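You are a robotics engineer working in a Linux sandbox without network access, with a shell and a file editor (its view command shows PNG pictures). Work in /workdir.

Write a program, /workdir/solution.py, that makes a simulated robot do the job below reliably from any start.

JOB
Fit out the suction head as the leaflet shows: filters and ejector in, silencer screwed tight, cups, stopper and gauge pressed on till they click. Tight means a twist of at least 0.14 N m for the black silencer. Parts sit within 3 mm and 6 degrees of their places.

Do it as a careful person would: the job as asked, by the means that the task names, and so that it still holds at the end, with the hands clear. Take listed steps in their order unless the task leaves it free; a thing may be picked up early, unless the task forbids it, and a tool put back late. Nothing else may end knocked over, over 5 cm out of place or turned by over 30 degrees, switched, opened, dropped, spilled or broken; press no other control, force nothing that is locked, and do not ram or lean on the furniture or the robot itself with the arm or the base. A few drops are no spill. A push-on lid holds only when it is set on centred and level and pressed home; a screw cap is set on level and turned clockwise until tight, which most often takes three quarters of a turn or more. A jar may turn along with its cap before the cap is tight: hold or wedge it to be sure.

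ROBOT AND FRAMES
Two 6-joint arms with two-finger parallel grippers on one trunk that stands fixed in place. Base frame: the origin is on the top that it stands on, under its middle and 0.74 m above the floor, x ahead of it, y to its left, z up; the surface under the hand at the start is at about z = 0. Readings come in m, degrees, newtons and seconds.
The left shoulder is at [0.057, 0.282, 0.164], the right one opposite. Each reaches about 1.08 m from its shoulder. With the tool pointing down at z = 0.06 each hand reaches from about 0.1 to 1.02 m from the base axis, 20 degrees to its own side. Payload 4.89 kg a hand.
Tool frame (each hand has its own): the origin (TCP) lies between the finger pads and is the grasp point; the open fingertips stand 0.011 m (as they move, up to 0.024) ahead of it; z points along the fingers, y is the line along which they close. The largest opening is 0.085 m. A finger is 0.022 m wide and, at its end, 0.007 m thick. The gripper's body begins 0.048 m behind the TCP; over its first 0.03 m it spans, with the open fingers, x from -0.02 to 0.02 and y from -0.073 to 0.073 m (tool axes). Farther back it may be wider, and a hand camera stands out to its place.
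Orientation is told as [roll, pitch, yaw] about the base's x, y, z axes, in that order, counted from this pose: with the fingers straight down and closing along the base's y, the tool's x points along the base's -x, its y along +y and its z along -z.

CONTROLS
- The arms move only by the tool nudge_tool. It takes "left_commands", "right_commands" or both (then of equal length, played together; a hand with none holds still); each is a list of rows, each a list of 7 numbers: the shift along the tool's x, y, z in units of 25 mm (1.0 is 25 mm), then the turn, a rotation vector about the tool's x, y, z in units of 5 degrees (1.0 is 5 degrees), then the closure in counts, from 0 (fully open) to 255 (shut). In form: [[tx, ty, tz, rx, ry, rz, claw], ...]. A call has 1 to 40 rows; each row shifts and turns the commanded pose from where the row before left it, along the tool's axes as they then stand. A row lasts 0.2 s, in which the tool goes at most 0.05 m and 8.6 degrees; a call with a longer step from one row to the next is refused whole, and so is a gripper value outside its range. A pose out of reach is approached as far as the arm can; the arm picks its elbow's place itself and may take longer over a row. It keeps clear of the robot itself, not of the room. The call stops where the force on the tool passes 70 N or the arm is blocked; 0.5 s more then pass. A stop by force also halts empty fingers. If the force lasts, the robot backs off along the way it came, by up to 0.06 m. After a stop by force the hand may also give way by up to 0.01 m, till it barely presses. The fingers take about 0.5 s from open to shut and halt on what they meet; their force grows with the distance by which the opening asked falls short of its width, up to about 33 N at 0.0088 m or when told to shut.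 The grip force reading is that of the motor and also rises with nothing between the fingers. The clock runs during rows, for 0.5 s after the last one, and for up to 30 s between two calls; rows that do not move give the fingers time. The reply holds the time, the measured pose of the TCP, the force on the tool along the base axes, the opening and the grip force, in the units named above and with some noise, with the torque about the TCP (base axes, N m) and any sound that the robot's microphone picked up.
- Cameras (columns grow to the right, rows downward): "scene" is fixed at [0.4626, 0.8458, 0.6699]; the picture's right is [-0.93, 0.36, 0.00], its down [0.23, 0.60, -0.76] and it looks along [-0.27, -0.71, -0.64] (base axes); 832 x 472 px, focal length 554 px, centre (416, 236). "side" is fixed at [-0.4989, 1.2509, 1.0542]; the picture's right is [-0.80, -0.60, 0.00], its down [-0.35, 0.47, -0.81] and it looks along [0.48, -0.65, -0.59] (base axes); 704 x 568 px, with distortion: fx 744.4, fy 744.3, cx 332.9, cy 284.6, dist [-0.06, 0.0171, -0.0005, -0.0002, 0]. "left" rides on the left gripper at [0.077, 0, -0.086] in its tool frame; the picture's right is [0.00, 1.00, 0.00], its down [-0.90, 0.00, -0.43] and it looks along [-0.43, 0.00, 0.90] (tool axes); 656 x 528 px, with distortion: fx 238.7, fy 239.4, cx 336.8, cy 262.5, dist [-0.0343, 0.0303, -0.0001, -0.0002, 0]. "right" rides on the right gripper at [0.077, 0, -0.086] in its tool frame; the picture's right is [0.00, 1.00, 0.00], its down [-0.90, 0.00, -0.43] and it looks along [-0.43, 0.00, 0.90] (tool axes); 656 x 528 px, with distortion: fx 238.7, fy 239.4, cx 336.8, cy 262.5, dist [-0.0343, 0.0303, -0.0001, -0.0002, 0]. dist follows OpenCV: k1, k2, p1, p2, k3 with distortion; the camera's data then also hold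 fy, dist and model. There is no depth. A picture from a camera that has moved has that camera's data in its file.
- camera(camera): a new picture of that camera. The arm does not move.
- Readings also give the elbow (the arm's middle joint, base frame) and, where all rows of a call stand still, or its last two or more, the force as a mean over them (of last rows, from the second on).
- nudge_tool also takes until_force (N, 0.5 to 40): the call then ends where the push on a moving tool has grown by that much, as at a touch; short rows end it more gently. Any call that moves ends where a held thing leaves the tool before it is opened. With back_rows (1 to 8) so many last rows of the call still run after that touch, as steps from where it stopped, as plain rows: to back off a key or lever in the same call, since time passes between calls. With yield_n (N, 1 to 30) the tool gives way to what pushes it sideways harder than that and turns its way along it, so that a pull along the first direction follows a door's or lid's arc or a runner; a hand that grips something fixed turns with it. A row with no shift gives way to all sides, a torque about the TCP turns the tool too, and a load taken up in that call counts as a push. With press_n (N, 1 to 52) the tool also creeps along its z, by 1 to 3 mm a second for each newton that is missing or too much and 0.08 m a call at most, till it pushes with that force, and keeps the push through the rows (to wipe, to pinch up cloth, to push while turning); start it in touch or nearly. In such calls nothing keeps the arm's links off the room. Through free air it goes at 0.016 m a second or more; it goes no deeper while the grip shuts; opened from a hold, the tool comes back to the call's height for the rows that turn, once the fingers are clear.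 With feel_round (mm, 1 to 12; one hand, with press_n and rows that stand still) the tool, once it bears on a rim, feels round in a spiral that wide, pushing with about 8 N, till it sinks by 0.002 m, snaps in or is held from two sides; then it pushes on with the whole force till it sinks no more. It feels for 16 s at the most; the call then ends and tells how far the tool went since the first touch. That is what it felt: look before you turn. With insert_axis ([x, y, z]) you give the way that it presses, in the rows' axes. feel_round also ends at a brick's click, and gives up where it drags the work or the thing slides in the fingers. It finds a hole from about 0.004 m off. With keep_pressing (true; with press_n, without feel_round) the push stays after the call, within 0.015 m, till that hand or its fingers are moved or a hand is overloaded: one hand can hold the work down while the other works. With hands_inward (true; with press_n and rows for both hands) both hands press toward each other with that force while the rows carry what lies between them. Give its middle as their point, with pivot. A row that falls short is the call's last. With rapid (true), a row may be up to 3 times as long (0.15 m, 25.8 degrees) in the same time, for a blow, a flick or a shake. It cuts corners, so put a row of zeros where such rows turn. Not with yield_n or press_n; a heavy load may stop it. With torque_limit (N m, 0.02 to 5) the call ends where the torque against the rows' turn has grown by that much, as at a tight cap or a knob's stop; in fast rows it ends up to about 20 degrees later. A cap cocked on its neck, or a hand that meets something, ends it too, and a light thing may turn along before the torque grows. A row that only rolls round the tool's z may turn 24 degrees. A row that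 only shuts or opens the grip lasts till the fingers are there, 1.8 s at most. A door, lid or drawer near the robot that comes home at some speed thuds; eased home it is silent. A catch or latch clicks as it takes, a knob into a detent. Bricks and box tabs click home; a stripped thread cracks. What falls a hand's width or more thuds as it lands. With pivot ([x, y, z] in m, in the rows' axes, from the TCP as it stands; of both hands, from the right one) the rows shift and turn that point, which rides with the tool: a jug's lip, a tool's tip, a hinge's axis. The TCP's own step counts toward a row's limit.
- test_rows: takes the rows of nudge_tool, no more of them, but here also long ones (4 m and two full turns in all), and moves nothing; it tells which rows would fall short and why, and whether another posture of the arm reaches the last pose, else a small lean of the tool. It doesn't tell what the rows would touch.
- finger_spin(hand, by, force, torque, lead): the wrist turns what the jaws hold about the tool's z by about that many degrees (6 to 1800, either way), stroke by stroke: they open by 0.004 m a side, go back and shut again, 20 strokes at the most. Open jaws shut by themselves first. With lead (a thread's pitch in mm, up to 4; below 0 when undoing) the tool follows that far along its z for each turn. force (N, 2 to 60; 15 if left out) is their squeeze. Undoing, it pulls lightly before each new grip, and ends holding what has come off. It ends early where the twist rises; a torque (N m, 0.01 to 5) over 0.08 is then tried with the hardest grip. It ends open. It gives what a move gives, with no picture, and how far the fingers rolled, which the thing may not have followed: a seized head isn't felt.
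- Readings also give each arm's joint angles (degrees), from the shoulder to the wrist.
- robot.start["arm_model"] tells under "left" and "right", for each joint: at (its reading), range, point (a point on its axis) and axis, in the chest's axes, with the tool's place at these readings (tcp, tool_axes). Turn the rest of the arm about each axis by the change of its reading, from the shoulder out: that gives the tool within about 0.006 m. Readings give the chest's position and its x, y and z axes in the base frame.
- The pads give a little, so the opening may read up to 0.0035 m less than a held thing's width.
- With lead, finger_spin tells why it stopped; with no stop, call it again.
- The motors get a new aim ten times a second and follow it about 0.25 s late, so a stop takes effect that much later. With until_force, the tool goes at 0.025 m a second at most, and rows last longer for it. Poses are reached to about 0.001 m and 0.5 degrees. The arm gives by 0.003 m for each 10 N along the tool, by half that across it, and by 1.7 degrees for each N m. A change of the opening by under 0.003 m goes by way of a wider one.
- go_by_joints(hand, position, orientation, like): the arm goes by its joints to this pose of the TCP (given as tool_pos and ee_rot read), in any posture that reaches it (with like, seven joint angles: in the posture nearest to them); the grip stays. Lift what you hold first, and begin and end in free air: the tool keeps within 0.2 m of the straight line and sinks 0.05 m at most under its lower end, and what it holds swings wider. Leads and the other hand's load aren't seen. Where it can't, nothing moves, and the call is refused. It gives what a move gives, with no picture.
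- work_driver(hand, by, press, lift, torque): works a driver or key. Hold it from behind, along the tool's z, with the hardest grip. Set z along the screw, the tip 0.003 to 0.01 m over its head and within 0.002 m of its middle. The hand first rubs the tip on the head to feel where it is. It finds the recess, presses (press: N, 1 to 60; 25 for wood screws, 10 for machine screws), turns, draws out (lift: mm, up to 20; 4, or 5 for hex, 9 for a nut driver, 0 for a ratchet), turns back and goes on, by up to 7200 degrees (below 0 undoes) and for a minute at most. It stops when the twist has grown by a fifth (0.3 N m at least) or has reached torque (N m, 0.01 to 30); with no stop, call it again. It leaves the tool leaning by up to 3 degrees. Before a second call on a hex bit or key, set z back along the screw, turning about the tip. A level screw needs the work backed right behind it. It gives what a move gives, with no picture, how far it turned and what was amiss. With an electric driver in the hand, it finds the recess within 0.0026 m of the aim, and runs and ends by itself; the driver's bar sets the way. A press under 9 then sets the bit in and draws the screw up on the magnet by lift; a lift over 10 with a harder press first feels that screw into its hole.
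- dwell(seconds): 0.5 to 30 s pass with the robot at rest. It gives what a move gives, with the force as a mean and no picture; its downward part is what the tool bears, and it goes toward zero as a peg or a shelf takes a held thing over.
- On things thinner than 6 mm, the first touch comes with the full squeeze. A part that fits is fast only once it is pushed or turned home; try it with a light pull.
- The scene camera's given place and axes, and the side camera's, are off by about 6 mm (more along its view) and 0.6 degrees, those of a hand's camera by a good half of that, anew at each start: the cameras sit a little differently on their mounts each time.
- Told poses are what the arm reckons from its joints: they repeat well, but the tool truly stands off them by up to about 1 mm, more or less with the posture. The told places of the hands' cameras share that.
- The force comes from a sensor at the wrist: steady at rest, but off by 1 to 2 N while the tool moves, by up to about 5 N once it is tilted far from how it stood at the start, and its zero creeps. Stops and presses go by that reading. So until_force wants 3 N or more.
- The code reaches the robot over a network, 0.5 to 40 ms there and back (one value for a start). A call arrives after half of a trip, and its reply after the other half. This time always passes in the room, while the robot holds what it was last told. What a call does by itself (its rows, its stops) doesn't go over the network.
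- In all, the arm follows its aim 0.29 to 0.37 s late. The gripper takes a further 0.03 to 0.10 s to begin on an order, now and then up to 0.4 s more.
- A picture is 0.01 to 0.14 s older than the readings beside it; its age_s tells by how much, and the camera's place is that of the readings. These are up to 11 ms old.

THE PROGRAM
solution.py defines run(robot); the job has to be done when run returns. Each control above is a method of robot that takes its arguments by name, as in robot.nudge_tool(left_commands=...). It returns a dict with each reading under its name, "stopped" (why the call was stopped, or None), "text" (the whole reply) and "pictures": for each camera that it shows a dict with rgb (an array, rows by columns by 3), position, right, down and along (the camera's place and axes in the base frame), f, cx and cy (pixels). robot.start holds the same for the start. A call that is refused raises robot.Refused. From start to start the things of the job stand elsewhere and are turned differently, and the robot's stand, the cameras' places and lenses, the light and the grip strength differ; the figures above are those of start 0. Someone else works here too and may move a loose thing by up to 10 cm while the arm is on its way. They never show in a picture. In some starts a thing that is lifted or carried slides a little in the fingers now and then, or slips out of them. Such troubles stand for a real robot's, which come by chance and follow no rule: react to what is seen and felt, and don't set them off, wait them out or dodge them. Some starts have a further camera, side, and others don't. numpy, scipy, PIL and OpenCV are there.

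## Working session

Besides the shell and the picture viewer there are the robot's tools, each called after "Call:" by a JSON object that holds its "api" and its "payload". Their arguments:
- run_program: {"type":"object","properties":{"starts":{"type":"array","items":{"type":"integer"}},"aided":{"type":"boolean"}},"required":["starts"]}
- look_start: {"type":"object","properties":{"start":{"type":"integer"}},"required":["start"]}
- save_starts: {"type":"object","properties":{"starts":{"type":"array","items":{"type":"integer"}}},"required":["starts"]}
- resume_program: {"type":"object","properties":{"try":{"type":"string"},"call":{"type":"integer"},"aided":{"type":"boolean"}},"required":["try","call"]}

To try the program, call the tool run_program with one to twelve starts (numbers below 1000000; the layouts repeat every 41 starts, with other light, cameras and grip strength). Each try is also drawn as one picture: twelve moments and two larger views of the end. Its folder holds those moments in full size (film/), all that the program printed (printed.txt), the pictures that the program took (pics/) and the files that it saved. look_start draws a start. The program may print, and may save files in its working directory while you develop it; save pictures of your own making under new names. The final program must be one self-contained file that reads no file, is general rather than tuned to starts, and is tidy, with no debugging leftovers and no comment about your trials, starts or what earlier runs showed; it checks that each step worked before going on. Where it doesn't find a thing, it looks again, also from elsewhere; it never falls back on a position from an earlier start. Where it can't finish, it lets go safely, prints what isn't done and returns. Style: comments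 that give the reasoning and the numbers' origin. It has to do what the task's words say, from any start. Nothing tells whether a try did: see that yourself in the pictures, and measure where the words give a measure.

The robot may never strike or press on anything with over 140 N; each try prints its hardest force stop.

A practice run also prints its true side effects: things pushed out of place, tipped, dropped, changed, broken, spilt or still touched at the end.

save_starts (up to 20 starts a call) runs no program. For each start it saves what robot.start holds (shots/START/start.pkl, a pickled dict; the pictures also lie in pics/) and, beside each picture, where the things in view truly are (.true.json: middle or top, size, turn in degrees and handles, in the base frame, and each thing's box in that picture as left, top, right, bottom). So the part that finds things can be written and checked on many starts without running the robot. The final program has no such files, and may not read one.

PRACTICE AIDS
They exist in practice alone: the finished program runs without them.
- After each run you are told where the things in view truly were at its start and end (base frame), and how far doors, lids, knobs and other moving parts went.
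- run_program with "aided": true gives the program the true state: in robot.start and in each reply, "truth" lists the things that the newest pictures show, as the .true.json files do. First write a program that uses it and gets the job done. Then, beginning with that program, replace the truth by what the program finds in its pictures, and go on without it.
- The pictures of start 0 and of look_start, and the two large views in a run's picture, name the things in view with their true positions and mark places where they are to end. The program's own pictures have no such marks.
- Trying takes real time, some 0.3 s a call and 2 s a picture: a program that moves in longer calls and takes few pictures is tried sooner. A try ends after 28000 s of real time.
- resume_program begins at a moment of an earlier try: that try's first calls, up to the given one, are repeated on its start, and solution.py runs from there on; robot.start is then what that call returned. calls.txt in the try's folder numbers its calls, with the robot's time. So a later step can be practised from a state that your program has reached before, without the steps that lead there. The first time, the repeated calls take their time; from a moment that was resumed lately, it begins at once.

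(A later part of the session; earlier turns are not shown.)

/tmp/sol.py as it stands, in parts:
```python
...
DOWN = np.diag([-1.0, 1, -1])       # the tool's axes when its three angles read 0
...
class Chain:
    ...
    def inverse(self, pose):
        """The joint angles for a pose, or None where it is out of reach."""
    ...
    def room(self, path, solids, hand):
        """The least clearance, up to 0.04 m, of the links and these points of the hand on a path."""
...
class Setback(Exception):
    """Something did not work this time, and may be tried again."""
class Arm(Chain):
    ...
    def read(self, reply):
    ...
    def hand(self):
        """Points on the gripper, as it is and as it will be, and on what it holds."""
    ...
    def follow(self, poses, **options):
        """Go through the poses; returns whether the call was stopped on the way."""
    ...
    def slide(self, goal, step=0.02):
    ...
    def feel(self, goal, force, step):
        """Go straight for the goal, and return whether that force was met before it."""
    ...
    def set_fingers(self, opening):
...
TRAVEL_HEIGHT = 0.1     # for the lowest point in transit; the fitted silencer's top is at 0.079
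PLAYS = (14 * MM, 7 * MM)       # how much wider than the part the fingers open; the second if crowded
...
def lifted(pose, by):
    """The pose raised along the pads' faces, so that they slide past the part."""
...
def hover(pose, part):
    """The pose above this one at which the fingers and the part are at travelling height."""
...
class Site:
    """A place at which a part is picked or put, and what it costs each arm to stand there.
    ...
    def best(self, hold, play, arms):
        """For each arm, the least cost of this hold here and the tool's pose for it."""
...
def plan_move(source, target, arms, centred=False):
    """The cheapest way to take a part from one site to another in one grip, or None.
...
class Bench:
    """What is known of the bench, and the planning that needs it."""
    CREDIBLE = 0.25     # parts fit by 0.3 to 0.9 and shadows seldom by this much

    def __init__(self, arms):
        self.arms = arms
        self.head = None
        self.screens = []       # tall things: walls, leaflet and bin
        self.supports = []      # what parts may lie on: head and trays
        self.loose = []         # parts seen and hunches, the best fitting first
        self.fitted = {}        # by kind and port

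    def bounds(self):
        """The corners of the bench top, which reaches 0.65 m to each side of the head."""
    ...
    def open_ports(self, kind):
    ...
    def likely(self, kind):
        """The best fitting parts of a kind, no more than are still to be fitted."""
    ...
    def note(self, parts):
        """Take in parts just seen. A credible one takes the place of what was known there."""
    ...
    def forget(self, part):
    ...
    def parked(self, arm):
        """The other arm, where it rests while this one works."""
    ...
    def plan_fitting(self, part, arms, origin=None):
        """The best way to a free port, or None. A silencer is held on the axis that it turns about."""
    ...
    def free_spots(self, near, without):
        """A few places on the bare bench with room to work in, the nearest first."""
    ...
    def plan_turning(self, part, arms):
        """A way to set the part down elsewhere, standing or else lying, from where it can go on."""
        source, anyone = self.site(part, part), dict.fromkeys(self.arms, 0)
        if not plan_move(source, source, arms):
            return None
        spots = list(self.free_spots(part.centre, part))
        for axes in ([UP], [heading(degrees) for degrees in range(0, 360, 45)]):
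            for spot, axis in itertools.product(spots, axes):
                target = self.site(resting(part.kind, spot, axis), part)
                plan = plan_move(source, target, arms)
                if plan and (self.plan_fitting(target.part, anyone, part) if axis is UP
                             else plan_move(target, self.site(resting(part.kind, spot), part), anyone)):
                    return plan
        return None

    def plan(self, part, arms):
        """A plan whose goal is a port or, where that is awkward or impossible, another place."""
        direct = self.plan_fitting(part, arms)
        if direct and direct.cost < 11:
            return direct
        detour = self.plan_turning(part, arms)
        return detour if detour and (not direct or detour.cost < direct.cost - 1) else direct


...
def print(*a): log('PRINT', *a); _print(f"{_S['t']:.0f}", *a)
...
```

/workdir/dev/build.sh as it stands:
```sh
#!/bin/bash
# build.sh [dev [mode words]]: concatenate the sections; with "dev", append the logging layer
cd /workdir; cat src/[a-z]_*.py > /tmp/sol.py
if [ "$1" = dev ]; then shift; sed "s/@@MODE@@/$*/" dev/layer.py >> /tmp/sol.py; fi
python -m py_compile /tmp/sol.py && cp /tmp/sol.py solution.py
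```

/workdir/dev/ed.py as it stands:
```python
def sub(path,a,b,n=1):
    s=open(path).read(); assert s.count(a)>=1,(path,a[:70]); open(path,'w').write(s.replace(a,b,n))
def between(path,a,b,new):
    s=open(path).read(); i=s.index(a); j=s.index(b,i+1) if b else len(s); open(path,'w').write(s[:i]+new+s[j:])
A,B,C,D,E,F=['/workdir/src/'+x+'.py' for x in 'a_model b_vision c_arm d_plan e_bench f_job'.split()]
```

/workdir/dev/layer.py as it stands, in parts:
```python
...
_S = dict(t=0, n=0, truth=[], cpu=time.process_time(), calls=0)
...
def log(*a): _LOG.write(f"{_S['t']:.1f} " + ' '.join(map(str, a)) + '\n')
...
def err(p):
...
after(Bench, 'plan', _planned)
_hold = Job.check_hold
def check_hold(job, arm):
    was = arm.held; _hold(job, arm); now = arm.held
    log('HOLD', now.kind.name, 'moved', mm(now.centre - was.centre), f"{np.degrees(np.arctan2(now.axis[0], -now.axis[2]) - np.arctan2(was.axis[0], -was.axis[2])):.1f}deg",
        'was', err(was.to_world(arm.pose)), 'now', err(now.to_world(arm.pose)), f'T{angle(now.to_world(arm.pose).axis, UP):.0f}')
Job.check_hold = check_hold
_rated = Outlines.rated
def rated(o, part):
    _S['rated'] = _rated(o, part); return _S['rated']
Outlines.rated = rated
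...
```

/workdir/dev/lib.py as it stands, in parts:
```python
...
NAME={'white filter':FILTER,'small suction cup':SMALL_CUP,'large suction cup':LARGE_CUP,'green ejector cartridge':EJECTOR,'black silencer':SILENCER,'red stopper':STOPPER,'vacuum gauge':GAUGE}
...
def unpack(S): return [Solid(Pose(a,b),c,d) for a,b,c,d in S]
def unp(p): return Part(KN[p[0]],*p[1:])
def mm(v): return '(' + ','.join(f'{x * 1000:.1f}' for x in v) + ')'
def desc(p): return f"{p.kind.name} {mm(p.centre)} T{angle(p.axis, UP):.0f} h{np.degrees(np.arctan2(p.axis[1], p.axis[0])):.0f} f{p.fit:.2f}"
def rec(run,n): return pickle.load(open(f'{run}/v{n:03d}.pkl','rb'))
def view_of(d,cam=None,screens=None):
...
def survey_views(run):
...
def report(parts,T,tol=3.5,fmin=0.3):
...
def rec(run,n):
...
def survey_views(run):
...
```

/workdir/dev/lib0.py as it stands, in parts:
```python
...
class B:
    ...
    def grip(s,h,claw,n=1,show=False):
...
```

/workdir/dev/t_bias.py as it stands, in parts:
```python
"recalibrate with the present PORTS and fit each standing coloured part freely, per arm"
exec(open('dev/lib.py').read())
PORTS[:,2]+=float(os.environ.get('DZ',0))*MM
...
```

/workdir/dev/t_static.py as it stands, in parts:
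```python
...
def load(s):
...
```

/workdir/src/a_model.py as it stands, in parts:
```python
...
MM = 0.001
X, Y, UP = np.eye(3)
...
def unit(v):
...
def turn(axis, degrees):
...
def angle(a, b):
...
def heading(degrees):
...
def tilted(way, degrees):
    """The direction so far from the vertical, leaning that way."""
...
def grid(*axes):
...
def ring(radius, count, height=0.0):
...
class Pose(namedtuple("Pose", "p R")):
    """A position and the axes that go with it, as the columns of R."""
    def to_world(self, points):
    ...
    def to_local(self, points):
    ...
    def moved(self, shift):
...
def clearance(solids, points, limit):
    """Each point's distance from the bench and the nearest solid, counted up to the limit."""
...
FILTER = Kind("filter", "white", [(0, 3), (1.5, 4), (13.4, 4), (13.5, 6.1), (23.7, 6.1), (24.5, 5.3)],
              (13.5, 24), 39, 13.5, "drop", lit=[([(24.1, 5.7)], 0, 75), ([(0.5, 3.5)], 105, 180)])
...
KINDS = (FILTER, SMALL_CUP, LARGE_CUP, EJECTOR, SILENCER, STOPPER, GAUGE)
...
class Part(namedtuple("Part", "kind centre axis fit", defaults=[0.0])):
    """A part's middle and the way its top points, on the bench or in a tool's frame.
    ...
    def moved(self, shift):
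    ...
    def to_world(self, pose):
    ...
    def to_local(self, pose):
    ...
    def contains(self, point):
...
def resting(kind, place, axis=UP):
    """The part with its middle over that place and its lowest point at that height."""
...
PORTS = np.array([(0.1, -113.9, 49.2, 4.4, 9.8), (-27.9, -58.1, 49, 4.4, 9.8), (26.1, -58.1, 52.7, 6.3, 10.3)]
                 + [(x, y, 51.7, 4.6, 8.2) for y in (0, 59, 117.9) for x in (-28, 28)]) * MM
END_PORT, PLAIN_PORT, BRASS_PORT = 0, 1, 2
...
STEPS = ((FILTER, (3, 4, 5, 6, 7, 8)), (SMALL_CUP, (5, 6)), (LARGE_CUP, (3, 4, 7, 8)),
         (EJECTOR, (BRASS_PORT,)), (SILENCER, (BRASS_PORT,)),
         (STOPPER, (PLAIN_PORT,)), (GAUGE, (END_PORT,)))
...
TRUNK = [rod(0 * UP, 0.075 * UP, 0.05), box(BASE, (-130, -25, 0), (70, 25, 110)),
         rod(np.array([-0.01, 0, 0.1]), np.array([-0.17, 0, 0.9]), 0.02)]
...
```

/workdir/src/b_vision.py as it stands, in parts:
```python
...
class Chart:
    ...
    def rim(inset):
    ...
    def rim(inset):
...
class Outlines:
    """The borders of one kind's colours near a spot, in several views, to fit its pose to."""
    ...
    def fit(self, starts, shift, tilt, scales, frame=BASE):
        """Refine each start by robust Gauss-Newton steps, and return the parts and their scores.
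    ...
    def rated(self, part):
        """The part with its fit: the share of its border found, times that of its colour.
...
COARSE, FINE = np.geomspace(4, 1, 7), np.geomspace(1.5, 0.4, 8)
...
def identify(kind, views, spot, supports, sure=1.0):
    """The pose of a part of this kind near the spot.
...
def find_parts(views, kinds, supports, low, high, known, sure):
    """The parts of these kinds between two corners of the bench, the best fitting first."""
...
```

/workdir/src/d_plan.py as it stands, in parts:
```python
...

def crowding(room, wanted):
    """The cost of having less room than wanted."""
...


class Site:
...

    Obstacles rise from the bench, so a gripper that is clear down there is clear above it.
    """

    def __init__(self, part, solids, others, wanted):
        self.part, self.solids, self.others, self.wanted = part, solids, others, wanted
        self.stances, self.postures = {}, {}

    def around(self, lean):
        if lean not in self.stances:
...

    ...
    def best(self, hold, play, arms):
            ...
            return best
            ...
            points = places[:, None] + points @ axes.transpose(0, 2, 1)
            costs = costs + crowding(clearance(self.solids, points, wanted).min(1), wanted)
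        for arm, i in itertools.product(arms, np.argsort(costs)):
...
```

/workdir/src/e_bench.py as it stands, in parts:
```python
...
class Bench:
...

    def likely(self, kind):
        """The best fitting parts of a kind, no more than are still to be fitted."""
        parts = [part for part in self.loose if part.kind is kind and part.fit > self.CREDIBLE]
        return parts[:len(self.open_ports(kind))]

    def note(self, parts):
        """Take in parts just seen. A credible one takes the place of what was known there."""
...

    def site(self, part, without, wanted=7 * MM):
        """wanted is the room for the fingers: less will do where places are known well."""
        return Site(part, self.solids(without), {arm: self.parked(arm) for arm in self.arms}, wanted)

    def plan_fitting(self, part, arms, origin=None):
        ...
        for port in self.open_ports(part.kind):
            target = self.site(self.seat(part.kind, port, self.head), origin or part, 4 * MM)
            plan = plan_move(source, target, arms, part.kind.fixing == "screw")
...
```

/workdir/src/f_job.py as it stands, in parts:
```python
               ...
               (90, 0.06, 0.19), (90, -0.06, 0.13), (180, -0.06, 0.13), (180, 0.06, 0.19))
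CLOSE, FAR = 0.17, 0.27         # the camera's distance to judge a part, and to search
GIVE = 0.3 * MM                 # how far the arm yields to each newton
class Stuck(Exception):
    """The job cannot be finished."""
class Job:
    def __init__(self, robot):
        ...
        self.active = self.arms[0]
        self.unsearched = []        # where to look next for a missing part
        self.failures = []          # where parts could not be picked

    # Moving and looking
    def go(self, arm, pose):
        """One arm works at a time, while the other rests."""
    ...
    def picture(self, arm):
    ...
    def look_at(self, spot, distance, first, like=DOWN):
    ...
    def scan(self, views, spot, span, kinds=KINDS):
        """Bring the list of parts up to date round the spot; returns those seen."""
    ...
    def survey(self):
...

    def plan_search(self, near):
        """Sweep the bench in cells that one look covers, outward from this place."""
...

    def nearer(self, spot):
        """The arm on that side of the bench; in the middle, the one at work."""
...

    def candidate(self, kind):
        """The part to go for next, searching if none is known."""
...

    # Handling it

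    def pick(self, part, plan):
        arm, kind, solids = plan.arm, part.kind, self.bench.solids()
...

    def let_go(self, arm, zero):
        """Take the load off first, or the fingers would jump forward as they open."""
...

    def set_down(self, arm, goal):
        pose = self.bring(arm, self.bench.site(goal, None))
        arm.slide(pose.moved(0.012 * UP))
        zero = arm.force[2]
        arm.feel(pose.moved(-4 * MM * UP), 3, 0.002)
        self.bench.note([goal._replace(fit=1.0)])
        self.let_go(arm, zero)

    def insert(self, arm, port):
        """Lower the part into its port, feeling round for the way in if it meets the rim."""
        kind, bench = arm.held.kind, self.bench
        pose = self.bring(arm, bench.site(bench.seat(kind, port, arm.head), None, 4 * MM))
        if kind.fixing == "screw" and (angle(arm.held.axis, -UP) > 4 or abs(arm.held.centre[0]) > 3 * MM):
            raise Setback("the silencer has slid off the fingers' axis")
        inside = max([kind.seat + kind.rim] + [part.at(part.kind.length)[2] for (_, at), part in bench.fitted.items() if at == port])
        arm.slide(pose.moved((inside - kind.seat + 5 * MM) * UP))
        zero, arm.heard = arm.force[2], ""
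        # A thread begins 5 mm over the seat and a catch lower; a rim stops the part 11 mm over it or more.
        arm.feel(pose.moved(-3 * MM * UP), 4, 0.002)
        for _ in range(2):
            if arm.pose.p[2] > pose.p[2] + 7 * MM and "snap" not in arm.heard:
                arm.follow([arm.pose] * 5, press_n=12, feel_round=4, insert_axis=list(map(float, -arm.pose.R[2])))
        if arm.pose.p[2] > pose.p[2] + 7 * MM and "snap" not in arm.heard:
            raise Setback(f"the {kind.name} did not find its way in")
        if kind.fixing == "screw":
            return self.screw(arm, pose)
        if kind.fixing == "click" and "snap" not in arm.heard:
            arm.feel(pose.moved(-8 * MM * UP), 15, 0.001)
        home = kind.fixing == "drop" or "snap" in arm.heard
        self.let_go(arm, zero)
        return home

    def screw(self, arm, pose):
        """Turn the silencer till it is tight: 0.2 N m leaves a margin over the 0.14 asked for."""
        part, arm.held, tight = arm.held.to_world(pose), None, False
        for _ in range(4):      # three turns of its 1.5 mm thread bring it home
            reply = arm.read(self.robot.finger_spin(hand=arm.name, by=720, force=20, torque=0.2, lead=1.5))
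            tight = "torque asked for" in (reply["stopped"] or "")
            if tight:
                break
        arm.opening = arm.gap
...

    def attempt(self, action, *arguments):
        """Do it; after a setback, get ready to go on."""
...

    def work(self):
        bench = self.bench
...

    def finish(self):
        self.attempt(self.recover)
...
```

```bash
cd /workdir && export OMP_NUM_THREADS=1 && ulimit -v 2500000; cat > dev/t_survey.py <<'E'
exec(open('dev/lib.py').read())
for run in sys.argv[2:]:
    S,V,T=survey_views(run); t0=time.time(); hy=S['head'][0]
    sup=unpack(rec(run,len(V))['sup']) if run[5:8]<'012' else unpack(S['sup'])
    parts=[unp(p) for p in S['loose']] if sys.argv[1]=='saved' else find_parts(V,KINDS,sup,(0.02,hy[1]-0.64),hy[:2]+[0.43,0.64],[],0.5)
    print(run[5:],len(V),len(S['sup'])-12,len(S['screens']),round(time.time()-t0),report(parts,T,4,0.28))
    if os.environ.get('H'): print('   hunches',[f"{p.kind.name[:3]}{p.fit:.2f}" for p in parts if p.fit<=0.25])
E
H=1 python dev/t_survey.py redo runs/011_start0 runs/011_start6
cat > dev/t_hold.py <<'E'
exec(open('dev/lib.py').read())
for run in sys.argv[1:]:
  for n in range(20,999):
    if not os.path.exists(f'{run}/v{n:03d}.pkl'): break
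    d=rec(run,n)
    if 'check_hold' in d['stack']:
        v=view_of(d); tool=v.tool; held=unp(d['held']).to_world(tool); k=held.kind
        t=min([t for t in d['truth'] if NAME.get(t['name']) is k],key=lambda t:np.linalg.norm(t['centre']-held.centre))
        o=Outlines(k,[v],held.centre,12*MM)
        if len(o.grain)<3: print(n,'no lines'); continue
        kept,ks=o.fit([held],np.array([0.3,0.3,0.3])*MM,(1,1),FINE,tool)
        starts=[Part(k,held.centre-drop*UP,turn(tool.R[:,1],lean)@held.axis) for drop in (0,5*MM) for lean in (0,-15,15)]
        P,s=o.fit(starts,np.array([1,0.3,2])*MM,(10,1),np.r_[COARSE[3:],FINE],tool); p=o.rated(P[s.argmax()])
        print(run[5:],n,k.name,f"was{mm(held.centre-t['centre'])} T{angle(held.axis,UP):.0f}/{t['tilt']} s{ks[0]:.0f} f{o.rated(kept[0]).fit:.2f} | now{mm(p.centre-t['centre'])} T{angle(p.axis,UP):.0f} s{s.max():.0f} f{p.fit:.2f}")
E
python dev/t_hold.py runs/011_start0 runs/011_start6
```

```text
011_start0 28 18 4 35 15 ok mean [-0.4 -0.6 -0.1  0.7]; MISSED filter [0.589, -0.212, 0.012] T0; FALSE filte [ 445 -225   28] f0.36
   hunches ['sil0.15', 'sil0.13', 'sil0.12', 'gau0.07', 'gau0.05', 'gau0.05', 'gau0.05', 'gau0.05', 'gau0.05', 'fil0.05', 'fil0.05', 'fil0.05', 'gau0.05', 'gau0.05', 'gau0.05', 'fil0.05']
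011_start6 26 18 4 26 16 ok mean [ 1.4 -0.1 -0.1  0.7]; FALSE eject [  44 -150    5] f0.68
   hunches ['gau0.24', 'gau0.17', 'sil0.15', 'gau0.15', 'fil0.12', 'sil0.11', 'sil0.08', 'gau0.07', 'fil0.07', 'gau0.06', 'gau0.05', 'gau0.05', 'gau0.05', 'gau0.05', 'fil0.05', 'gau0.05', 'fil0.05', 'gau0.05']
011_start0 34 filter was(-0.9,-2.4,-6.5) T0/44 s0 f0.00 | now(-0.9,-2.5,-6.3) T15 s0 f0.00
011_start0 40 filter was(1.1,1.4,-6.1) T0/44 s2 f0.01 | now(-1.0,0.5,-7.8) T22 s24 f0.09
011_start0 46 filter was(-1.2,-0.2,-0.4) T0/0 s11 f0.00 | now(-0.7,-0.6,-0.4) T17 s10 f0.00
011_start0 54 filter was(-1.2,0.6,-0.0) T0/1 s8 f0.01 | now(-0.4,0.1,-2.3) T19 s12 f0.01
011_start6 28 filter was(-0.5,0.3,-0.5) T0/0 s15 f0.10 | now(-0.7,-0.2,-3.8) T30 s32 f0.24
011_start6 29 filter was(0.3,-0.5,1.7) T0/20 s6 f0.03 | now(-0.7,-0.8,-5.3) T8 s25 f0.14
011_start6 32 filter was(-0.1,-0.3,-0.9) T0/0 s18 f0.12 | now(-0.9,-0.8,-5.0) T21 s27 f0.21
011_start6 36 filter was(-0.3,-0.4,-0.3) T0/1 s1 f0.00 | now(0.6,0.3,-3.4) T21 s6 f0.00
011_start6 42 filter was(0.9,-6.6,-2.5) T90/41 s8 f0.02 | now(0.9,-2.5,-5.5) T134 s24 f0.04
011_start6 47 filter was(0.0,-0.2,-1.2) T1/1 s13 f0.10 | now(0.3,-0.2,-3.6) T31 s39 f0.33
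011_start6 48 filter was(1.5,0.1,1.6) T0/23 s2 f0.00 | now(-0.1,-0.3,-7.0) T16 s10 f0.06
011_start6 51 filter was(-0.9,-1.1,-3.2) T90/93 s9 f0.02 | now(-0.0,-0.7,-6.8) T133 s20 f0.05
011_start6 58 filter was(0.4,0.6,-1.2) T0/1 s0 f0.00 | now(-0.3,-0.8,5.0) T0 s11 f0.01
011_start6 62 filter was(-0.1,0.8,-0.3) T0/16 s46 f0.33 | now(0.7,-1.3,0.4) T23 s70 f0.28
011_start6 65 filter was(0.2,-0.6,-0.2) T0/0 s23 f0.16 | now(0.2,-1.5,-4.4) T18 s31 f0.25
011_start6 66 filter was(0.2,-0.5,1.9) T0/24 s13 f0.06 | now(0.7,0.1,5.7) T10 s21 f0.09
```

```bash
cd /workdir && export OMP_NUM_THREADS=1 && python - <<'EOF'
exec(open('dev/ed.py').read())
# planner: slack
sub(D,'''    Obstacles rise from the bench, so a gripper that is clear down there is clear above it.
    """

    def __init__(self, part, solids, others, wanted):
        self.part, self.solids, self.others, self.wanted = part, solids, others, wanted
''','''    Obstacles rise from the bench, so a gripper that is clear down there is clear above it.
    wanted is the room that the fingers should have, and slack what may be added to it.
    """

    def __init__(self, part, solids, others, wanted, slack):
        self.part, self.solids, self.others, self.wanted, self.slack = part, solids, others, wanted, slack
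''')
sub(D,"crowding(clearance(self.solids, points, wanted).min(1), wanted)","crowding(clearance(self.solids, points, wanted).min(1) + self.slack, wanted)")
sub(E,'''    def site(self, part, without, wanted=7 * MM):
        """wanted is the room for the fingers: less will do where places are known well."""
        return Site(part, self.solids(without), {arm: self.parked(arm) for arm in self.arms}, wanted)
''','''    def site(self, part, without, slack=0.0):
        """The fingers want less room at a port, whose place is known better than a loose part's."""
        wanted = 7 * MM if self.port_under(part) is None else 4 * MM
        return Site(part, self.solids(without), {arm: self.parked(arm) for arm in self.arms}, wanted, slack)
''')
sub(E,"self.site(self.seat(part.kind, port, self.head), origin or part, 4 * MM)","self.site(self.seat(part.kind, port, self.head), origin or part)")
sub(E,'''    def likely(self, kind):
        """The best fitting parts of a kind, no more than are still to be fitted."""
        parts = [part for part in self.loose if part.kind is kind and part.fit > self.CREDIBLE]
        return parts[:len(self.open_ports(kind))]

''','''    def port_under(self, part):
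        """The open port in which the part stands, though perhaps not yet home; or None."""
        for port in self.open_ports(part.kind):
            off = part.centre - self.seat(part.kind, port, self.head).centre
            if np.hypot(*off[:2]) < 3 * MM and abs(off[2]) < 7 * MM and angle(part.axis, UP) < 12:
                return port
        return None

''')
sub(F,"CLOSE, FAR = 0.17, 0.27 ","CLOSE, FAR = 0.16, 0.27 ")
sub(F,'''        self.failures = []          # where parts could not be picked
''','''        self.sweeps = 0             # how often the bench has been searched in this step
        self.failures = []          # where a part was not to be seen or had, in this step
''')
between(F,'    def plan_search(','    def nearer(','''    def plan_sweep(self, near):
        """Cover the bench in cells that one look takes in, outward from this place."""
        low, high = self.bench.bounds()
        spots = grid(np.linspace(low[0] + 0.11, high[0] - 0.1, 3), np.linspace(low[1] + 0.11, high[1] - 0.11, 6), [0.015])
        self.unsearched = sorted(spots[clearance(self.bench.screens + TRUNK, spots, 0.01) > 0],
                                 key=lambda spot: np.linalg.norm(spot - near))
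        self.sweeps += 1

''')
between(F,'    def candidate(','    # Handling it','''    def search(self, spot):
        """Look over the bench round a spot. Each sweep looks from another side."""
        try:
            views = self.look_at(spot, FAR, self.nearer(spot), turn(UP, 90 * self.sweeps) @ DOWN)
        except Setback:
            return
        self.bench.note(self.scan(views, spot, 0.14))

    def candidate(self, kind):
        """The part to go for next, searching if none is known."""
        def failures(part):
            return sum(np.linalg.norm(part.centre - spot) < 0.015 for spot in self.failures)

        def cost(part):
            """Sure parts first, and of those the lying ones, while the head is still open."""
            return (failures(part) + 6 * max(0.45 - part.fit, 0) + 0.3 * (part.axis[2] > 0.7)
                    + np.linalg.norm(part.centre - self.active.pose.p))

        if self.lost is not None:
            self.search(self.lost * [1, 1, 0] + 0.015 * UP)
        while True:
            # What has failed twice has to wait till the bench has been searched for others.
            patience = 2 * (1 + self.sweeps - bool(self.unsearched))
            parts = [part for part in self.bench.loose if part.kind is kind and failures(part) < patience]
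            near, self.lost = self.active.pose.p if self.lost is None else self.lost, None
            if parts:
                return min(parts, key=cost)
            if self.unsearched:
                self.search(self.unsearched.pop(0))
            elif self.sweeps < 3:
                self.plan_sweep(near)
            else:
                raise Stuck(f"no further {kind.name} is to be found")

    def inspect(self, kind):
        """A part of this kind as seen from close by just now."""
        bench = self.bench
        while True:
            part = self.candidate(kind)
            site = bench.site(part, part, 2 * MM)
            rough = plan_move(site, site, {arm: 0.3 * (arm is not self.active) for arm in self.arms})
            self.failures.append(part.centre)
            views = (self.look_at(part.centre, CLOSE, rough.arm, rough.pick.R) if rough
                     else self.look_at(part.centre, CLOSE, self.nearer(part.centre)))
            bench.forget(part)
            bench.note([seen for seen in self.scan(views, part.centre, 0.06) if seen.fit > bench.CREDIBLE])
            for seen in sorted(bench.loose, key=lambda seen: np.linalg.norm(seen.centre - part.centre)):
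                if seen.kind is kind and np.linalg.norm(seen.centre - part.centre) < 0.03:
                    bench.forget(seen)
                    seen = identify(kind, views, seen.centre, bench.supports)
                    if seen.fit > bench.CREDIBLE:
                        bench.note([seen])
                        return seen
            self.failures.append(part.centre)
            if part.fit > 0.4:      # it has been moved, and will not be far
                self.lost = part.centre

''')
sub(F,'''        self.unsearched = []        # where to look next for a missing part
''','''        self.lost = None            # where a part was last, before it was moved or fell
        self.unsearched = []        # where to look next for a missing part
''')
between(F,'    def pick(','    def let_go(','''    def grip(self, part, plan):
        arm, kind, solids = plan.arm, part.kind, self.bench.solids()
        arm.opening = kind.width + plan.play
        lower = lifted(plan.pick, 0.05)
        joints = arm.inverse(lower)
        clear = joints is not None and arm.room([joints], solids, arm.hand()) > 0.015
        self.go(arm, lower if clear else hover(plan.pick, part))
        if arm.feel(plan.pick, 5, 0.005):
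            if np.linalg.norm(arm.pose.p - plan.pick.p) > 3 * MM:
                raise Setback(f"the fingers met something beside the {kind.name}")
            arm.slide(lifted(arm.pose, 3 * MM))
        arm.set_fingers(0)
        if abs(arm.gap - kind.width) > 0.2 * kind.width + 2 * MM:
            raise Setback(f"the fingers did not close on the {kind.name}")
        # The pads centre the part and square it up.
        seen = part.to_local(arm.pose)
        arm.held = Part(kind, seen.centre * [1, 0, 1], unit(seen.axis * [1, 0, 1]))
        self.bench.forget(part)

    def check_hold(self, arm):
        """See whether the part has slid or turned between the pads.

        It lies in their shade, so only a clear picture of another pose overrules the old one.
        """
        held, view = arm.held.to_world(arm.pose), self.picture(arm)
        outlines = Outlines(held.kind, [view], held.centre, 12 * MM)
        starts = [Part(held.kind, held.centre - drop * UP, turn(arm.pose.R[:, 1], lean) @ held.axis)
                  for drop in (0, 5 * MM) for lean in (0, -15, 15)]
        parts, scores = outlines.fit(starts, np.array([1, 0.3, 2]) * MM, (10, 1), np.r_[COARSE[3:], FINE], arm.pose)
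        seen = outlines.rated(parts[scores.argmax()])
        if seen.fit > 0.4 and scores.max() > 1.25 * outlines.fit([held], 0.2 * MM, 0.7, FINE, arm.pose)[1][0]:
            seen = seen.to_local(arm.pose)
            arm.held = Part(held.kind, seen.centre * [1, 0, 1], unit(seen.axis * [1, 0, 1]))

    def bring(self, arm, goal):
        """Carry the part over its goal, and return the pose that puts it there."""
        # The hold is never quite as planned, and fingers that touch down a little early do no harm.
        pose = self.bench.site(goal, None, 2.5 * MM).best(arm.held, PLAYS[1], [arm])[arm][1]
        if pose is None:
            raise Setback(f"the {goal.kind.name} cannot be put there as it is held")
        self.go(arm, hover(pose, goal))
        self.check_hold(arm)
        return aligned(pose, arm.held, goal)

''')
sub(D,'''def crowding(''','''def aligned(pose, hold, goal):
    """The pose, changed as little as will do to bring the held part onto its goal."""
    axes = Rotation.align_vectors([goal.axis], [pose.R @ hold.axis])[0].as_matrix() @ pose.R
    return Pose(goal.centre - axes @ hold.centre, axes)


def crowding(''')
between(F,'    def set_down(','    def attempt(','''    def set_down(self, arm, goal):
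        pose = self.bring(arm, goal)
        arm.slide(pose.moved(0.025 * UP))
        zero = arm.force[2]
        arm.feel(pose.moved(0.006 * UP), 3, 0.004) or arm.feel(pose.moved(-6 * MM * UP), 3, 0.0015)
        self.bench.note([goal._replace(fit=1.0)])
        self.let_go(arm, zero)

    def insert(self, arm, port):
        """Lower the part into its port, feeling round for the way in if it meets the rim."""
        kind = arm.held.kind
        pose = self.bring(arm, self.bench.seat(kind, port, arm.head))
        if kind.fixing == "screw" and (angle(arm.held.axis, -UP) > 4 or abs(arm.held.centre[0]) > 3 * MM):
            raise Setback("the silencer has slid off the fingers' axis")
        inside = max([kind.seat + kind.rim] + [part.at(part.kind.length)[2]
                                               for (_, at), part in self.bench.fitted.items() if at == port])
        arm.slide(pose.moved((inside - kind.seat + 7 * MM) * UP))
        zero, arm.heard = arm.force[2], ""

        def entered():
            """A thread begins 5 mm over the seat and a catch lower; a rim is 11 mm over it or more."""
            return arm.pose.p[2] < pose.p[2] + 7 * MM or "snap" in arm.heard

        arm.feel(pose.moved(-3 * MM * UP), 4, 0.002)
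        for width in (4, 6):
            if not entered():
                arm.follow([arm.pose] * 5, press_n=12, feel_round=width, insert_axis=list(map(float, -arm.pose.R[2])))
        if not entered():
            raise Setback(f"the {kind.name} did not find its way in")
        self.fasten(arm, pose, zero)

    def fasten(self, arm, pose, zero):
        """Press or screw home what is held in its port, and let go. pose is the tool's once it is home."""
        kind = arm.held.kind
        if kind.fixing == "screw":
            return self.screw(arm, pose)
        if kind.fixing == "click" and "snap" not in arm.heard:
            arm.feel(arm.pose.moved((pose.p[2] - arm.pose.p[2] - 8 * MM) * UP), 15, 0.001)
        self.let_go(arm, zero)

    def screw(self, arm, pose):
        """Turn the silencer till it is tight: 0.2 N m leaves a margin over the 0.14 asked for."""
        held, arm.held, start = arm.held, None, arm.pose.p[2]
        for _ in range(4):      # three turns of its 1.5 mm thread bring it home
            reply = arm.read(self.robot.finger_spin(hand=arm.name, by=720, force=20, torque=0.2, lead=1.5))
            if "torque asked for" in (reply["stopped"] or ""):
                arm.heard += "tight"
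                break
        arm.opening = arm.gap
        if "tight" in arm.heard and min(start - 1.5 * MM, pose.p[2] + 3 * MM) < arm.pose.p[2] > pose.p[2] + 3 * MM:
            arm.read(self.robot.finger_spin(hand=arm.name, by=-720, force=30, lead=-1.5))
            arm.set_fingers(0)
            arm.held = held
            raise Setback("the silencer has jammed high on its thread")
        arm.slide(hover(arm.pose, held.to_world(pose)))

    def sits(self, views, kind, port):
        """Whether the pictures show the part down in its place, to 2.5 mm and 5 degrees."""
        head = next(arm.head for arm in self.arms if arm.camera is views[0].camera)
        seat = self.bench.seat(kind, port, head)
        outlines = Outlines(kind, views, seat.centre, 12 * MM, seated=True)
        parts, scores = outlines.fit([seat.moved(rise * UP) for rise in (0, 5 * MM, 12 * MM)],
                                     np.array([0.5, 0.5, 5]) * MM, 1, np.r_[COARSE[3:], FINE])
        seen = outlines.rated(parts[scores.argmax()])
        # One picture gives no depth, so it has to be the clearer.
        return (seen.fit > (0.3 if len(views) > 1 else 0.5) and angle(seen.axis, UP) < 5
                and np.linalg.norm(seen.centre - seat.centre) < 2.5 * MM)

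    def confirm(self, kind, port, views):
        """Enter the part as fitted if these views, or else two more, show it so."""
        bench, seat = self.bench, self.bench.seat(kind, port, self.bench.head)
        if not (views and self.sits(views, kind, port)):
            bench.fitted[kind, port] = seat         # as an obstacle
            try:
                views = self.look_at(seat.centre, CLOSE, self.active, self.active.pose.R)
            finally:
                del bench.fitted[kind, port]
            if not self.sits(views, kind, port):
                seen = [part for part in self.scan(views, seat.centre, 0.08, [kind]) if part.fit > bench.CREDIBLE]
                bench.note(seen)
                self.lost = None if seen else seat.centre
                raise Setback(f"the {kind.name} does not sit in its place")
        bench.fitted[kind, port] = seat
        bench.loose = [part for part in bench.loose if not seat.contains(part.centre)]

    def fit_one(self, kind):
        bench, part = self.bench, self.inspect(kind)
        costs = {arm: 1.5 * (arm is not self.active) for arm in self.arms}
        port = bench.port_under(part)
        if port is not None and kind.fixing == "drop" and self.failures_at(part) < 2:
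            return self.confirm(kind, port, [])
        if port is not None and kind.fixing != "drop":
            # It may be fast already, so it is not pulled out but pressed or turned where it is.
            part = bench.seat(kind, port, bench.head).moved((part.at(0)[2] - kind.seat) * UP)
            plan = plan_move(*[bench.site(part, part)] * 2, costs, kind.fixing == "screw")
        else:
            port, plan = None, bench.plan(part, costs)
        if plan is None:
            raise Setback(f"there is no way to grip that {kind.name}")
        arm = plan.arm
        self.grip(part, plan)
        if port is not None:
            arm.heard = "snap" * (kind.fixing == "click" and self.failures_at(part) > 1)
            self.fasten(arm, aligned(arm.pose, arm.held, bench.seat(kind, port, arm.head)), arm.force[2])
        else:
            arm.slide(hover(plan.pick, part))
            if isinstance(plan.goal, Part):
                return self.set_down(arm, plan.goal)
            port = plan.goal
            self.insert(arm, port)
        if {"drop": "", "click": "snap", "screw": "tight"}[kind.fixing] not in arm.heard:
            bench.note([bench.seat(kind, port, arm.head)._replace(fit=1.0)])
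            raise Setback(f"the {kind.name} is not fast")
        self.confirm(kind, port, [self.picture(arm)])

    def recover(self):
        """Bring the working hand back to free air, empty."""
        arm, bench = self.active, self.bench
        if arm.held and arm.gap < arm.held.kind.width / 2:
            arm.held, self.lost = None, arm.pose.p
        if not arm.held and not arm.opening:
            arm.set_fingers(min(arm.gap + 2 * PLAYS[0], arm.WIDE))
        if arm.pose.p[2] < TRAVEL_HEIGHT + 0.04:
            arm.feel(lifted(arm.pose, TRAVEL_HEIGHT + 0.04 - arm.pose.p[2]), 20, 0.005)
        if arm.held:
            kind, spots = arm.held.kind, list(bench.free_spots(arm.pose.p * [1, 1, 0], None))
            # Standing if possible, else lying, else just as it is held.
            for axis, spot in itertools.product([UP, X, Y, -X, -Y, arm.pose.R @ arm.held.axis], spots):
                goal = resting(kind, spot, axis)
                if bench.site(goal, None, 2.5 * MM).best(arm.held, PLAYS[1], [arm])[arm][1]:
                    return self.set_down(arm, goal)

''')
sub(F,'''        def failures(part):
            return sum(np.linalg.norm(part.centre - spot) < 0.015 for spot in self.failures)

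''','')
sub(F,'return (failures(part) + 6','return (self.failures_at(part) + 6')
sub(F,'and failures(part) < patience','and self.failures_at(part) < patience')
sub(F,'''    def search(self, spot):''','''    def failures_at(self, part):
        return sum(np.linalg.norm(part.centre - spot) < 0.015 for spot in self.failures)

    def search(self, spot):''')
between(F,'    def work(','    def finish(','''    def do_steps(self):
        for kind, ports in STEPS:
            self.unsearched, self.sweeps, self.failures = [], 0, []
            for _ in range(3 * len(ports) + 10):
                if self.bench.open_ports(kind):
                    self.attempt(self.fit_one, kind)
            if self.bench.open_ports(kind):
                raise Stuck(f"a {kind.name} could not be fitted")

    def review(self):
        """Look at all that shows on the head once more: a later step may have upset it."""
        bench = self.bench
        for ports in ((END_PORT, PLAIN_PORT, BRASS_PORT), (3, 4, 5, 6, 7, 8)):
            middle = bench.head.to_world([*PORTS[list(ports), :2].mean(0), 0.06])
            views = self.look_at(middle, CLOSE + 0.03, self.active)
            for kind, port in list(bench.fitted):
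                if port in ports and kind.fixing != "drop":
                    self.attempt(self.confirm, kind, port, views)

    def work(self):
        self.survey()
        self.do_steps()
        self.attempt(self.review)
        self.do_steps()

''')
EOF
python - <<'EOF'
exec(open('/workdir/dev/ed.py').read())
L='/workdir/dev/layer.py'
between(L,'_hold = Job.check_hold','_rated = Outlines','''_hold = Job.check_hold
def check_hold(job, arm):
    was = arm.held; _hold(job, arm); now = arm.held; seen = _S['rated']
    log('HOLD', now.kind.name, 'TAKEN' if now is not was else 'kept', f'f{seen.fit:.2f}', 'was', err(was.to_world(arm.pose)), f'T{angle(was.to_world(arm.pose).axis, UP):.0f}',
        'seen', err(seen).split()[0], f'T{angle(seen.axis, UP):.0f}', f'gap{arm.gap * 1000:.1f}')
Job.check_hold = check_hold
''')
sub(L,"def rated(o, part):","def rated(o, part):")
EOF
dev/build.sh dev && timeout 900 python dev/t_plan.py 2>&1 | tail -3; python - <<'E'
exec(open('/workdir/dev/lib.py').read())
class R: start=pickle.load(open('/workdir/shots/6/start.pkl','rb'))
os.chdir('/workdir')
j=Job(R); b=j.bench; d=rec('runs/011_start6',40); b.head=Pose(*d['head']); b.screens=unpack(d['screens']); b.supports=unpack(d['sup'])
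for k in KINDS:
    for ax in (-UP,)+tuple(tilted(heading(30),t) for t in k.rests[2:]):
        p=resting(k,np.array([0.34,0.18,0]),ax); t0=time.time(); plan=b.plan(p,dict.fromkeys(j.arms,0))
        print(k.name,f"T{angle(ax,UP):.0f} {time.time()-t0:.0f}s",'NONE' if plan is None else f"{plan.arm.name[0]} c{plan.cost:.1f} lean{np.degrees(np.arctan2(plan.hold.axis[0],-plan.hold.axis[2])):.0f}"+(f' via T{angle(plan.goal.axis,UP):.0f}' if isinstance(plan.goal,Part) else ''),end=' | ')
    print()
for run,ns,port in (('0',[35],3),('0',[36,37],3),('0',[47],4),('0',[48,49],4),('0',[41],4),('6',[33],3),('6',[37],4),('6',[38,39],4),('6',[59],4)):
    V=[view_of(rec('runs/011_start'+run,n)) for n in ns]; seat=b.seat(FILTER,port,Pose(*V[0].d['head']))
    o=Outlines(FILTER,V,seat.centre,12*MM,seated=True)
    P,s=o.fit([seat.moved(rise*UP) for rise in (0,5*MM,12*MM)],np.array([0.5,0.5,5])*MM,1,np.r_[COARSE[3:],FINE]); p=o.rated(P[s.argmax()])
    print(run,ns,desc(p),mm(p.centre-seat.centre),[t['tilt'] for t in V[0].d['truth'] if np.linalg.norm(t['centre']-seat.centre)<0.02])
E
```

```text
filter T180 9s NONE | filter T80 14s l c3.4 lean-90 via T90 | filter T90 14s l c2.8 lean-90 via T90 | 
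small cup T180 26s NONE | small cup T86 1s l c4.5 lean-60 | 
large cup T180 35s NONE | large cup T73 0s l c2.8 lean-45 | large cup T84 0s l c4.0 lean-45 | 
ejector T180 7s NONE | ejector T90 14s l c3.2 lean-90 via T90 | 
silencer T180 28s NONE | silencer T90 2s l c8.5 lean-45 via T0 | silencer T92 2s l c9.3 lean-45 via T0 | 
stopper T180 12s NONE | stopper T69 3s l c7.1 lean60 | stopper T90 16s l c1.2 lean-90 via T90 | 
gauge T180 5s l c7.5 lean150 via T90 | gauge T46 0s l c1.8 lean30 | gauge T90 1s l c4.7 lean-60 | 
0 [35] filter (256.4,45.1,53.2) T0 h139 f0.46 (-0.5,-0.3,1.9) [79]
0 [36, 37] filter (256.7,44.8,54.1) T1 h155 f0.39 (-0.1,-0.6,2.8) [79]
0 [47] filter (313.0,45.2,50.8) T1 h97 f0.54 (0.2,-0.0,-0.4) [0]
0 [48, 49] filter (312.5,45.1,51.5) T1 h139 f0.54 (-0.3,-0.0,0.3) [0]
0 [41] filter (313.7,46.6,53.9) T0 h-3 f0.01 (0.9,1.4,2.7) []
6 [33] filter (157.6,95.8,51.7) T0 h137 f0.73 (-0.4,-0.0,0.4) [0]
6 [37] filter (215.6,95.4,69.7) T1 h-36 f0.66 (1.4,-0.5,18.4) [24]
6 [38, 39] filter (216.9,98.2,62.6) T2 h31 f0.49 (2.7,2.2,11.4) [24]
6 [59] filter (214.4,95.7,51.2) T0 h-138 f0.61 (0.2,-0.3,-0.0) [0]
```

```bash
cd /workdir && export OMP_NUM_THREADS=1 && python - <<'EOF'
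exec(open('dev/ed.py').read())
between(E,'        spots = list(self.free_spots(part.centre, part))','    def plan(self','''        spots, headings = list(self.free_spots(part.centre, part)), ring(1, 8)
        if part.axis[2] < -0.5:
            # Upside down: let go just over the bench and well past its balance, it falls on its side.
            plans = (plan_move(source, self.site(resting(part.kind, spot + 5 * MM * UP, tilted(way, 115)), part), arms)
                     for spot, way in itertools.product(spots, headings))
            return next(filter(None, plans), None)
        for axes in ([UP], headings):
            for spot, axis in itertools.product(spots, axes):
                target = self.site(resting(part.kind, spot, axis), part)
                plan = plan_move(source, target, arms)
                if plan and (self.plan_fitting(target.part, anyone, part) if axis is UP
                             else self.goes_on(target, part)):
                    return plan
        return None

    def goes_on(self, site, origin):
        """Whether a part that lies at this site can be stood up, on its port or on the spot."""
        anyone, part = dict.fromkeys(self.arms, 0), site.part
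        plan = (part.kind.fixing != "screw" and self.plan_fitting(part, anyone, origin)
                or plan_move(site, self.site(resting(part.kind, part.centre * [1, 1, 0]), origin), anyone))
        return bool(plan) and plan.cost < self.AWKWARD

''')
sub(E,"direct.cost < 11:","direct.cost < self.AWKWARD:")
sub(E,'''by this much
''','''by this much
    AWKWARD = 11        # a plan that costs more has next to no room or hold
''')
sub(F,'''        # One picture gives no depth, so it has to be the clearer.
        return (seen.fit > (0.3 if len(views) > 1 else 0.5) and angle(seen.axis, UP) < 5
                and np.linalg.norm(seen.centre - seat.centre) < 2.5 * MM)
''','''        if kind.fixing == "drop":       # nothing was felt to take hold, and it might lie across the port
            rival = identify(kind, views, seat.centre, self.bench.supports)
            if rival.fit > seen.fit and self.bench.port_under(rival) != port:
                return False
        return seen.fit > 0.3 and angle(seen.axis, UP) < 5 and np.linalg.norm(seen.centre - seat.centre) < 2.5 * MM
''')
sub(F,'''        self.confirm(kind, port, [self.picture(arm)])''','''        self.confirm(kind, port, [] if kind.fixing == "drop" else [self.picture(arm)])''')
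L='/workdir/dev/layer.py'
sub(L,"    _S['rated'] = _rated(o, part); return _S['rated']","    out = _rated(o, part)\n    if sys._getframe(1).f_code.co_name in ('sits', 'check_hold'): _S['rated'] = out\n    return out")
EOF
cat > dev/t_poses.py <<'E'
exec(open('/workdir/dev/lib.py').read())
class R: start=pickle.load(open('/workdir/shots/6/start.pkl','rb'))
j=Job(R); b=j.bench; d=rec('runs/011_start6',40); b.head=Pose(*d['head']); b.screens=unpack(d['screens']); b.supports=unpack(d['sup'])
for k in KINDS:
    for ax in (-UP,)+tuple(tilted(heading(h),k.rests[2]) for h in (30,200)):
        p=resting(k,np.array([0.34,0.18,0]),ax); t0=time.time(); plan=b.plan(p,dict.fromkeys(j.arms,0))
        print(k.name,f"T{angle(ax,UP):.0f} {time.time()-t0:.0f}s",'NONE' if plan is None else f"{plan.arm.name[0]} c{plan.cost:.1f} lean{np.degrees(np.arctan2(plan.hold.axis[0],-plan.hold.axis[2])):.0f}"+(f' via T{angle(plan.goal.axis,UP):.0f}' if isinstance(plan.goal,Part) else ''),end=' | ')
    print()
E
python dev/t_poses.py; dev/build.sh dev
```

```text
filter T180 2s l c7.3 lean-135 via T115 | filter T80 19s l c3.4 lean-90 via T90 | filter T80 4s l c7.5 lean60 via T0 | 
small cup T180 1s l c4.1 lean-135 via T115 | small cup T86 1s l c4.5 lean-60 | small cup T86 1s l c4.7 lean-60 | 
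large cup T180 1s l c4.1 lean-135 via T115 | large cup T73 0s l c2.8 lean-45 | large cup T73 0s l c3.0 lean-45 | 
ejector T180 2s l c4.4 lean-135 via T115 | ejector T90 20s l c3.2 lean-90 via T90 | ejector T90 20s l c3.1 lean90 via T90 | 
silencer T180 1s l c2.4 lean-135 via T115 | silencer T90 2s l c8.5 lean-45 via T0 | silencer T90 11s l c0.6 lean-90 via T90 | 
stopper T180 2s l c5.3 lean-135 via T115 | stopper T69 3s l c7.1 lean60 | stopper T69 3s l c6.9 lean60 | 
gauge T180 2s l c4.7 lean-135 via T115 | gauge T46 0s l c1.8 lean30 | gauge T46 0s l c1.4 lean30 | 
```

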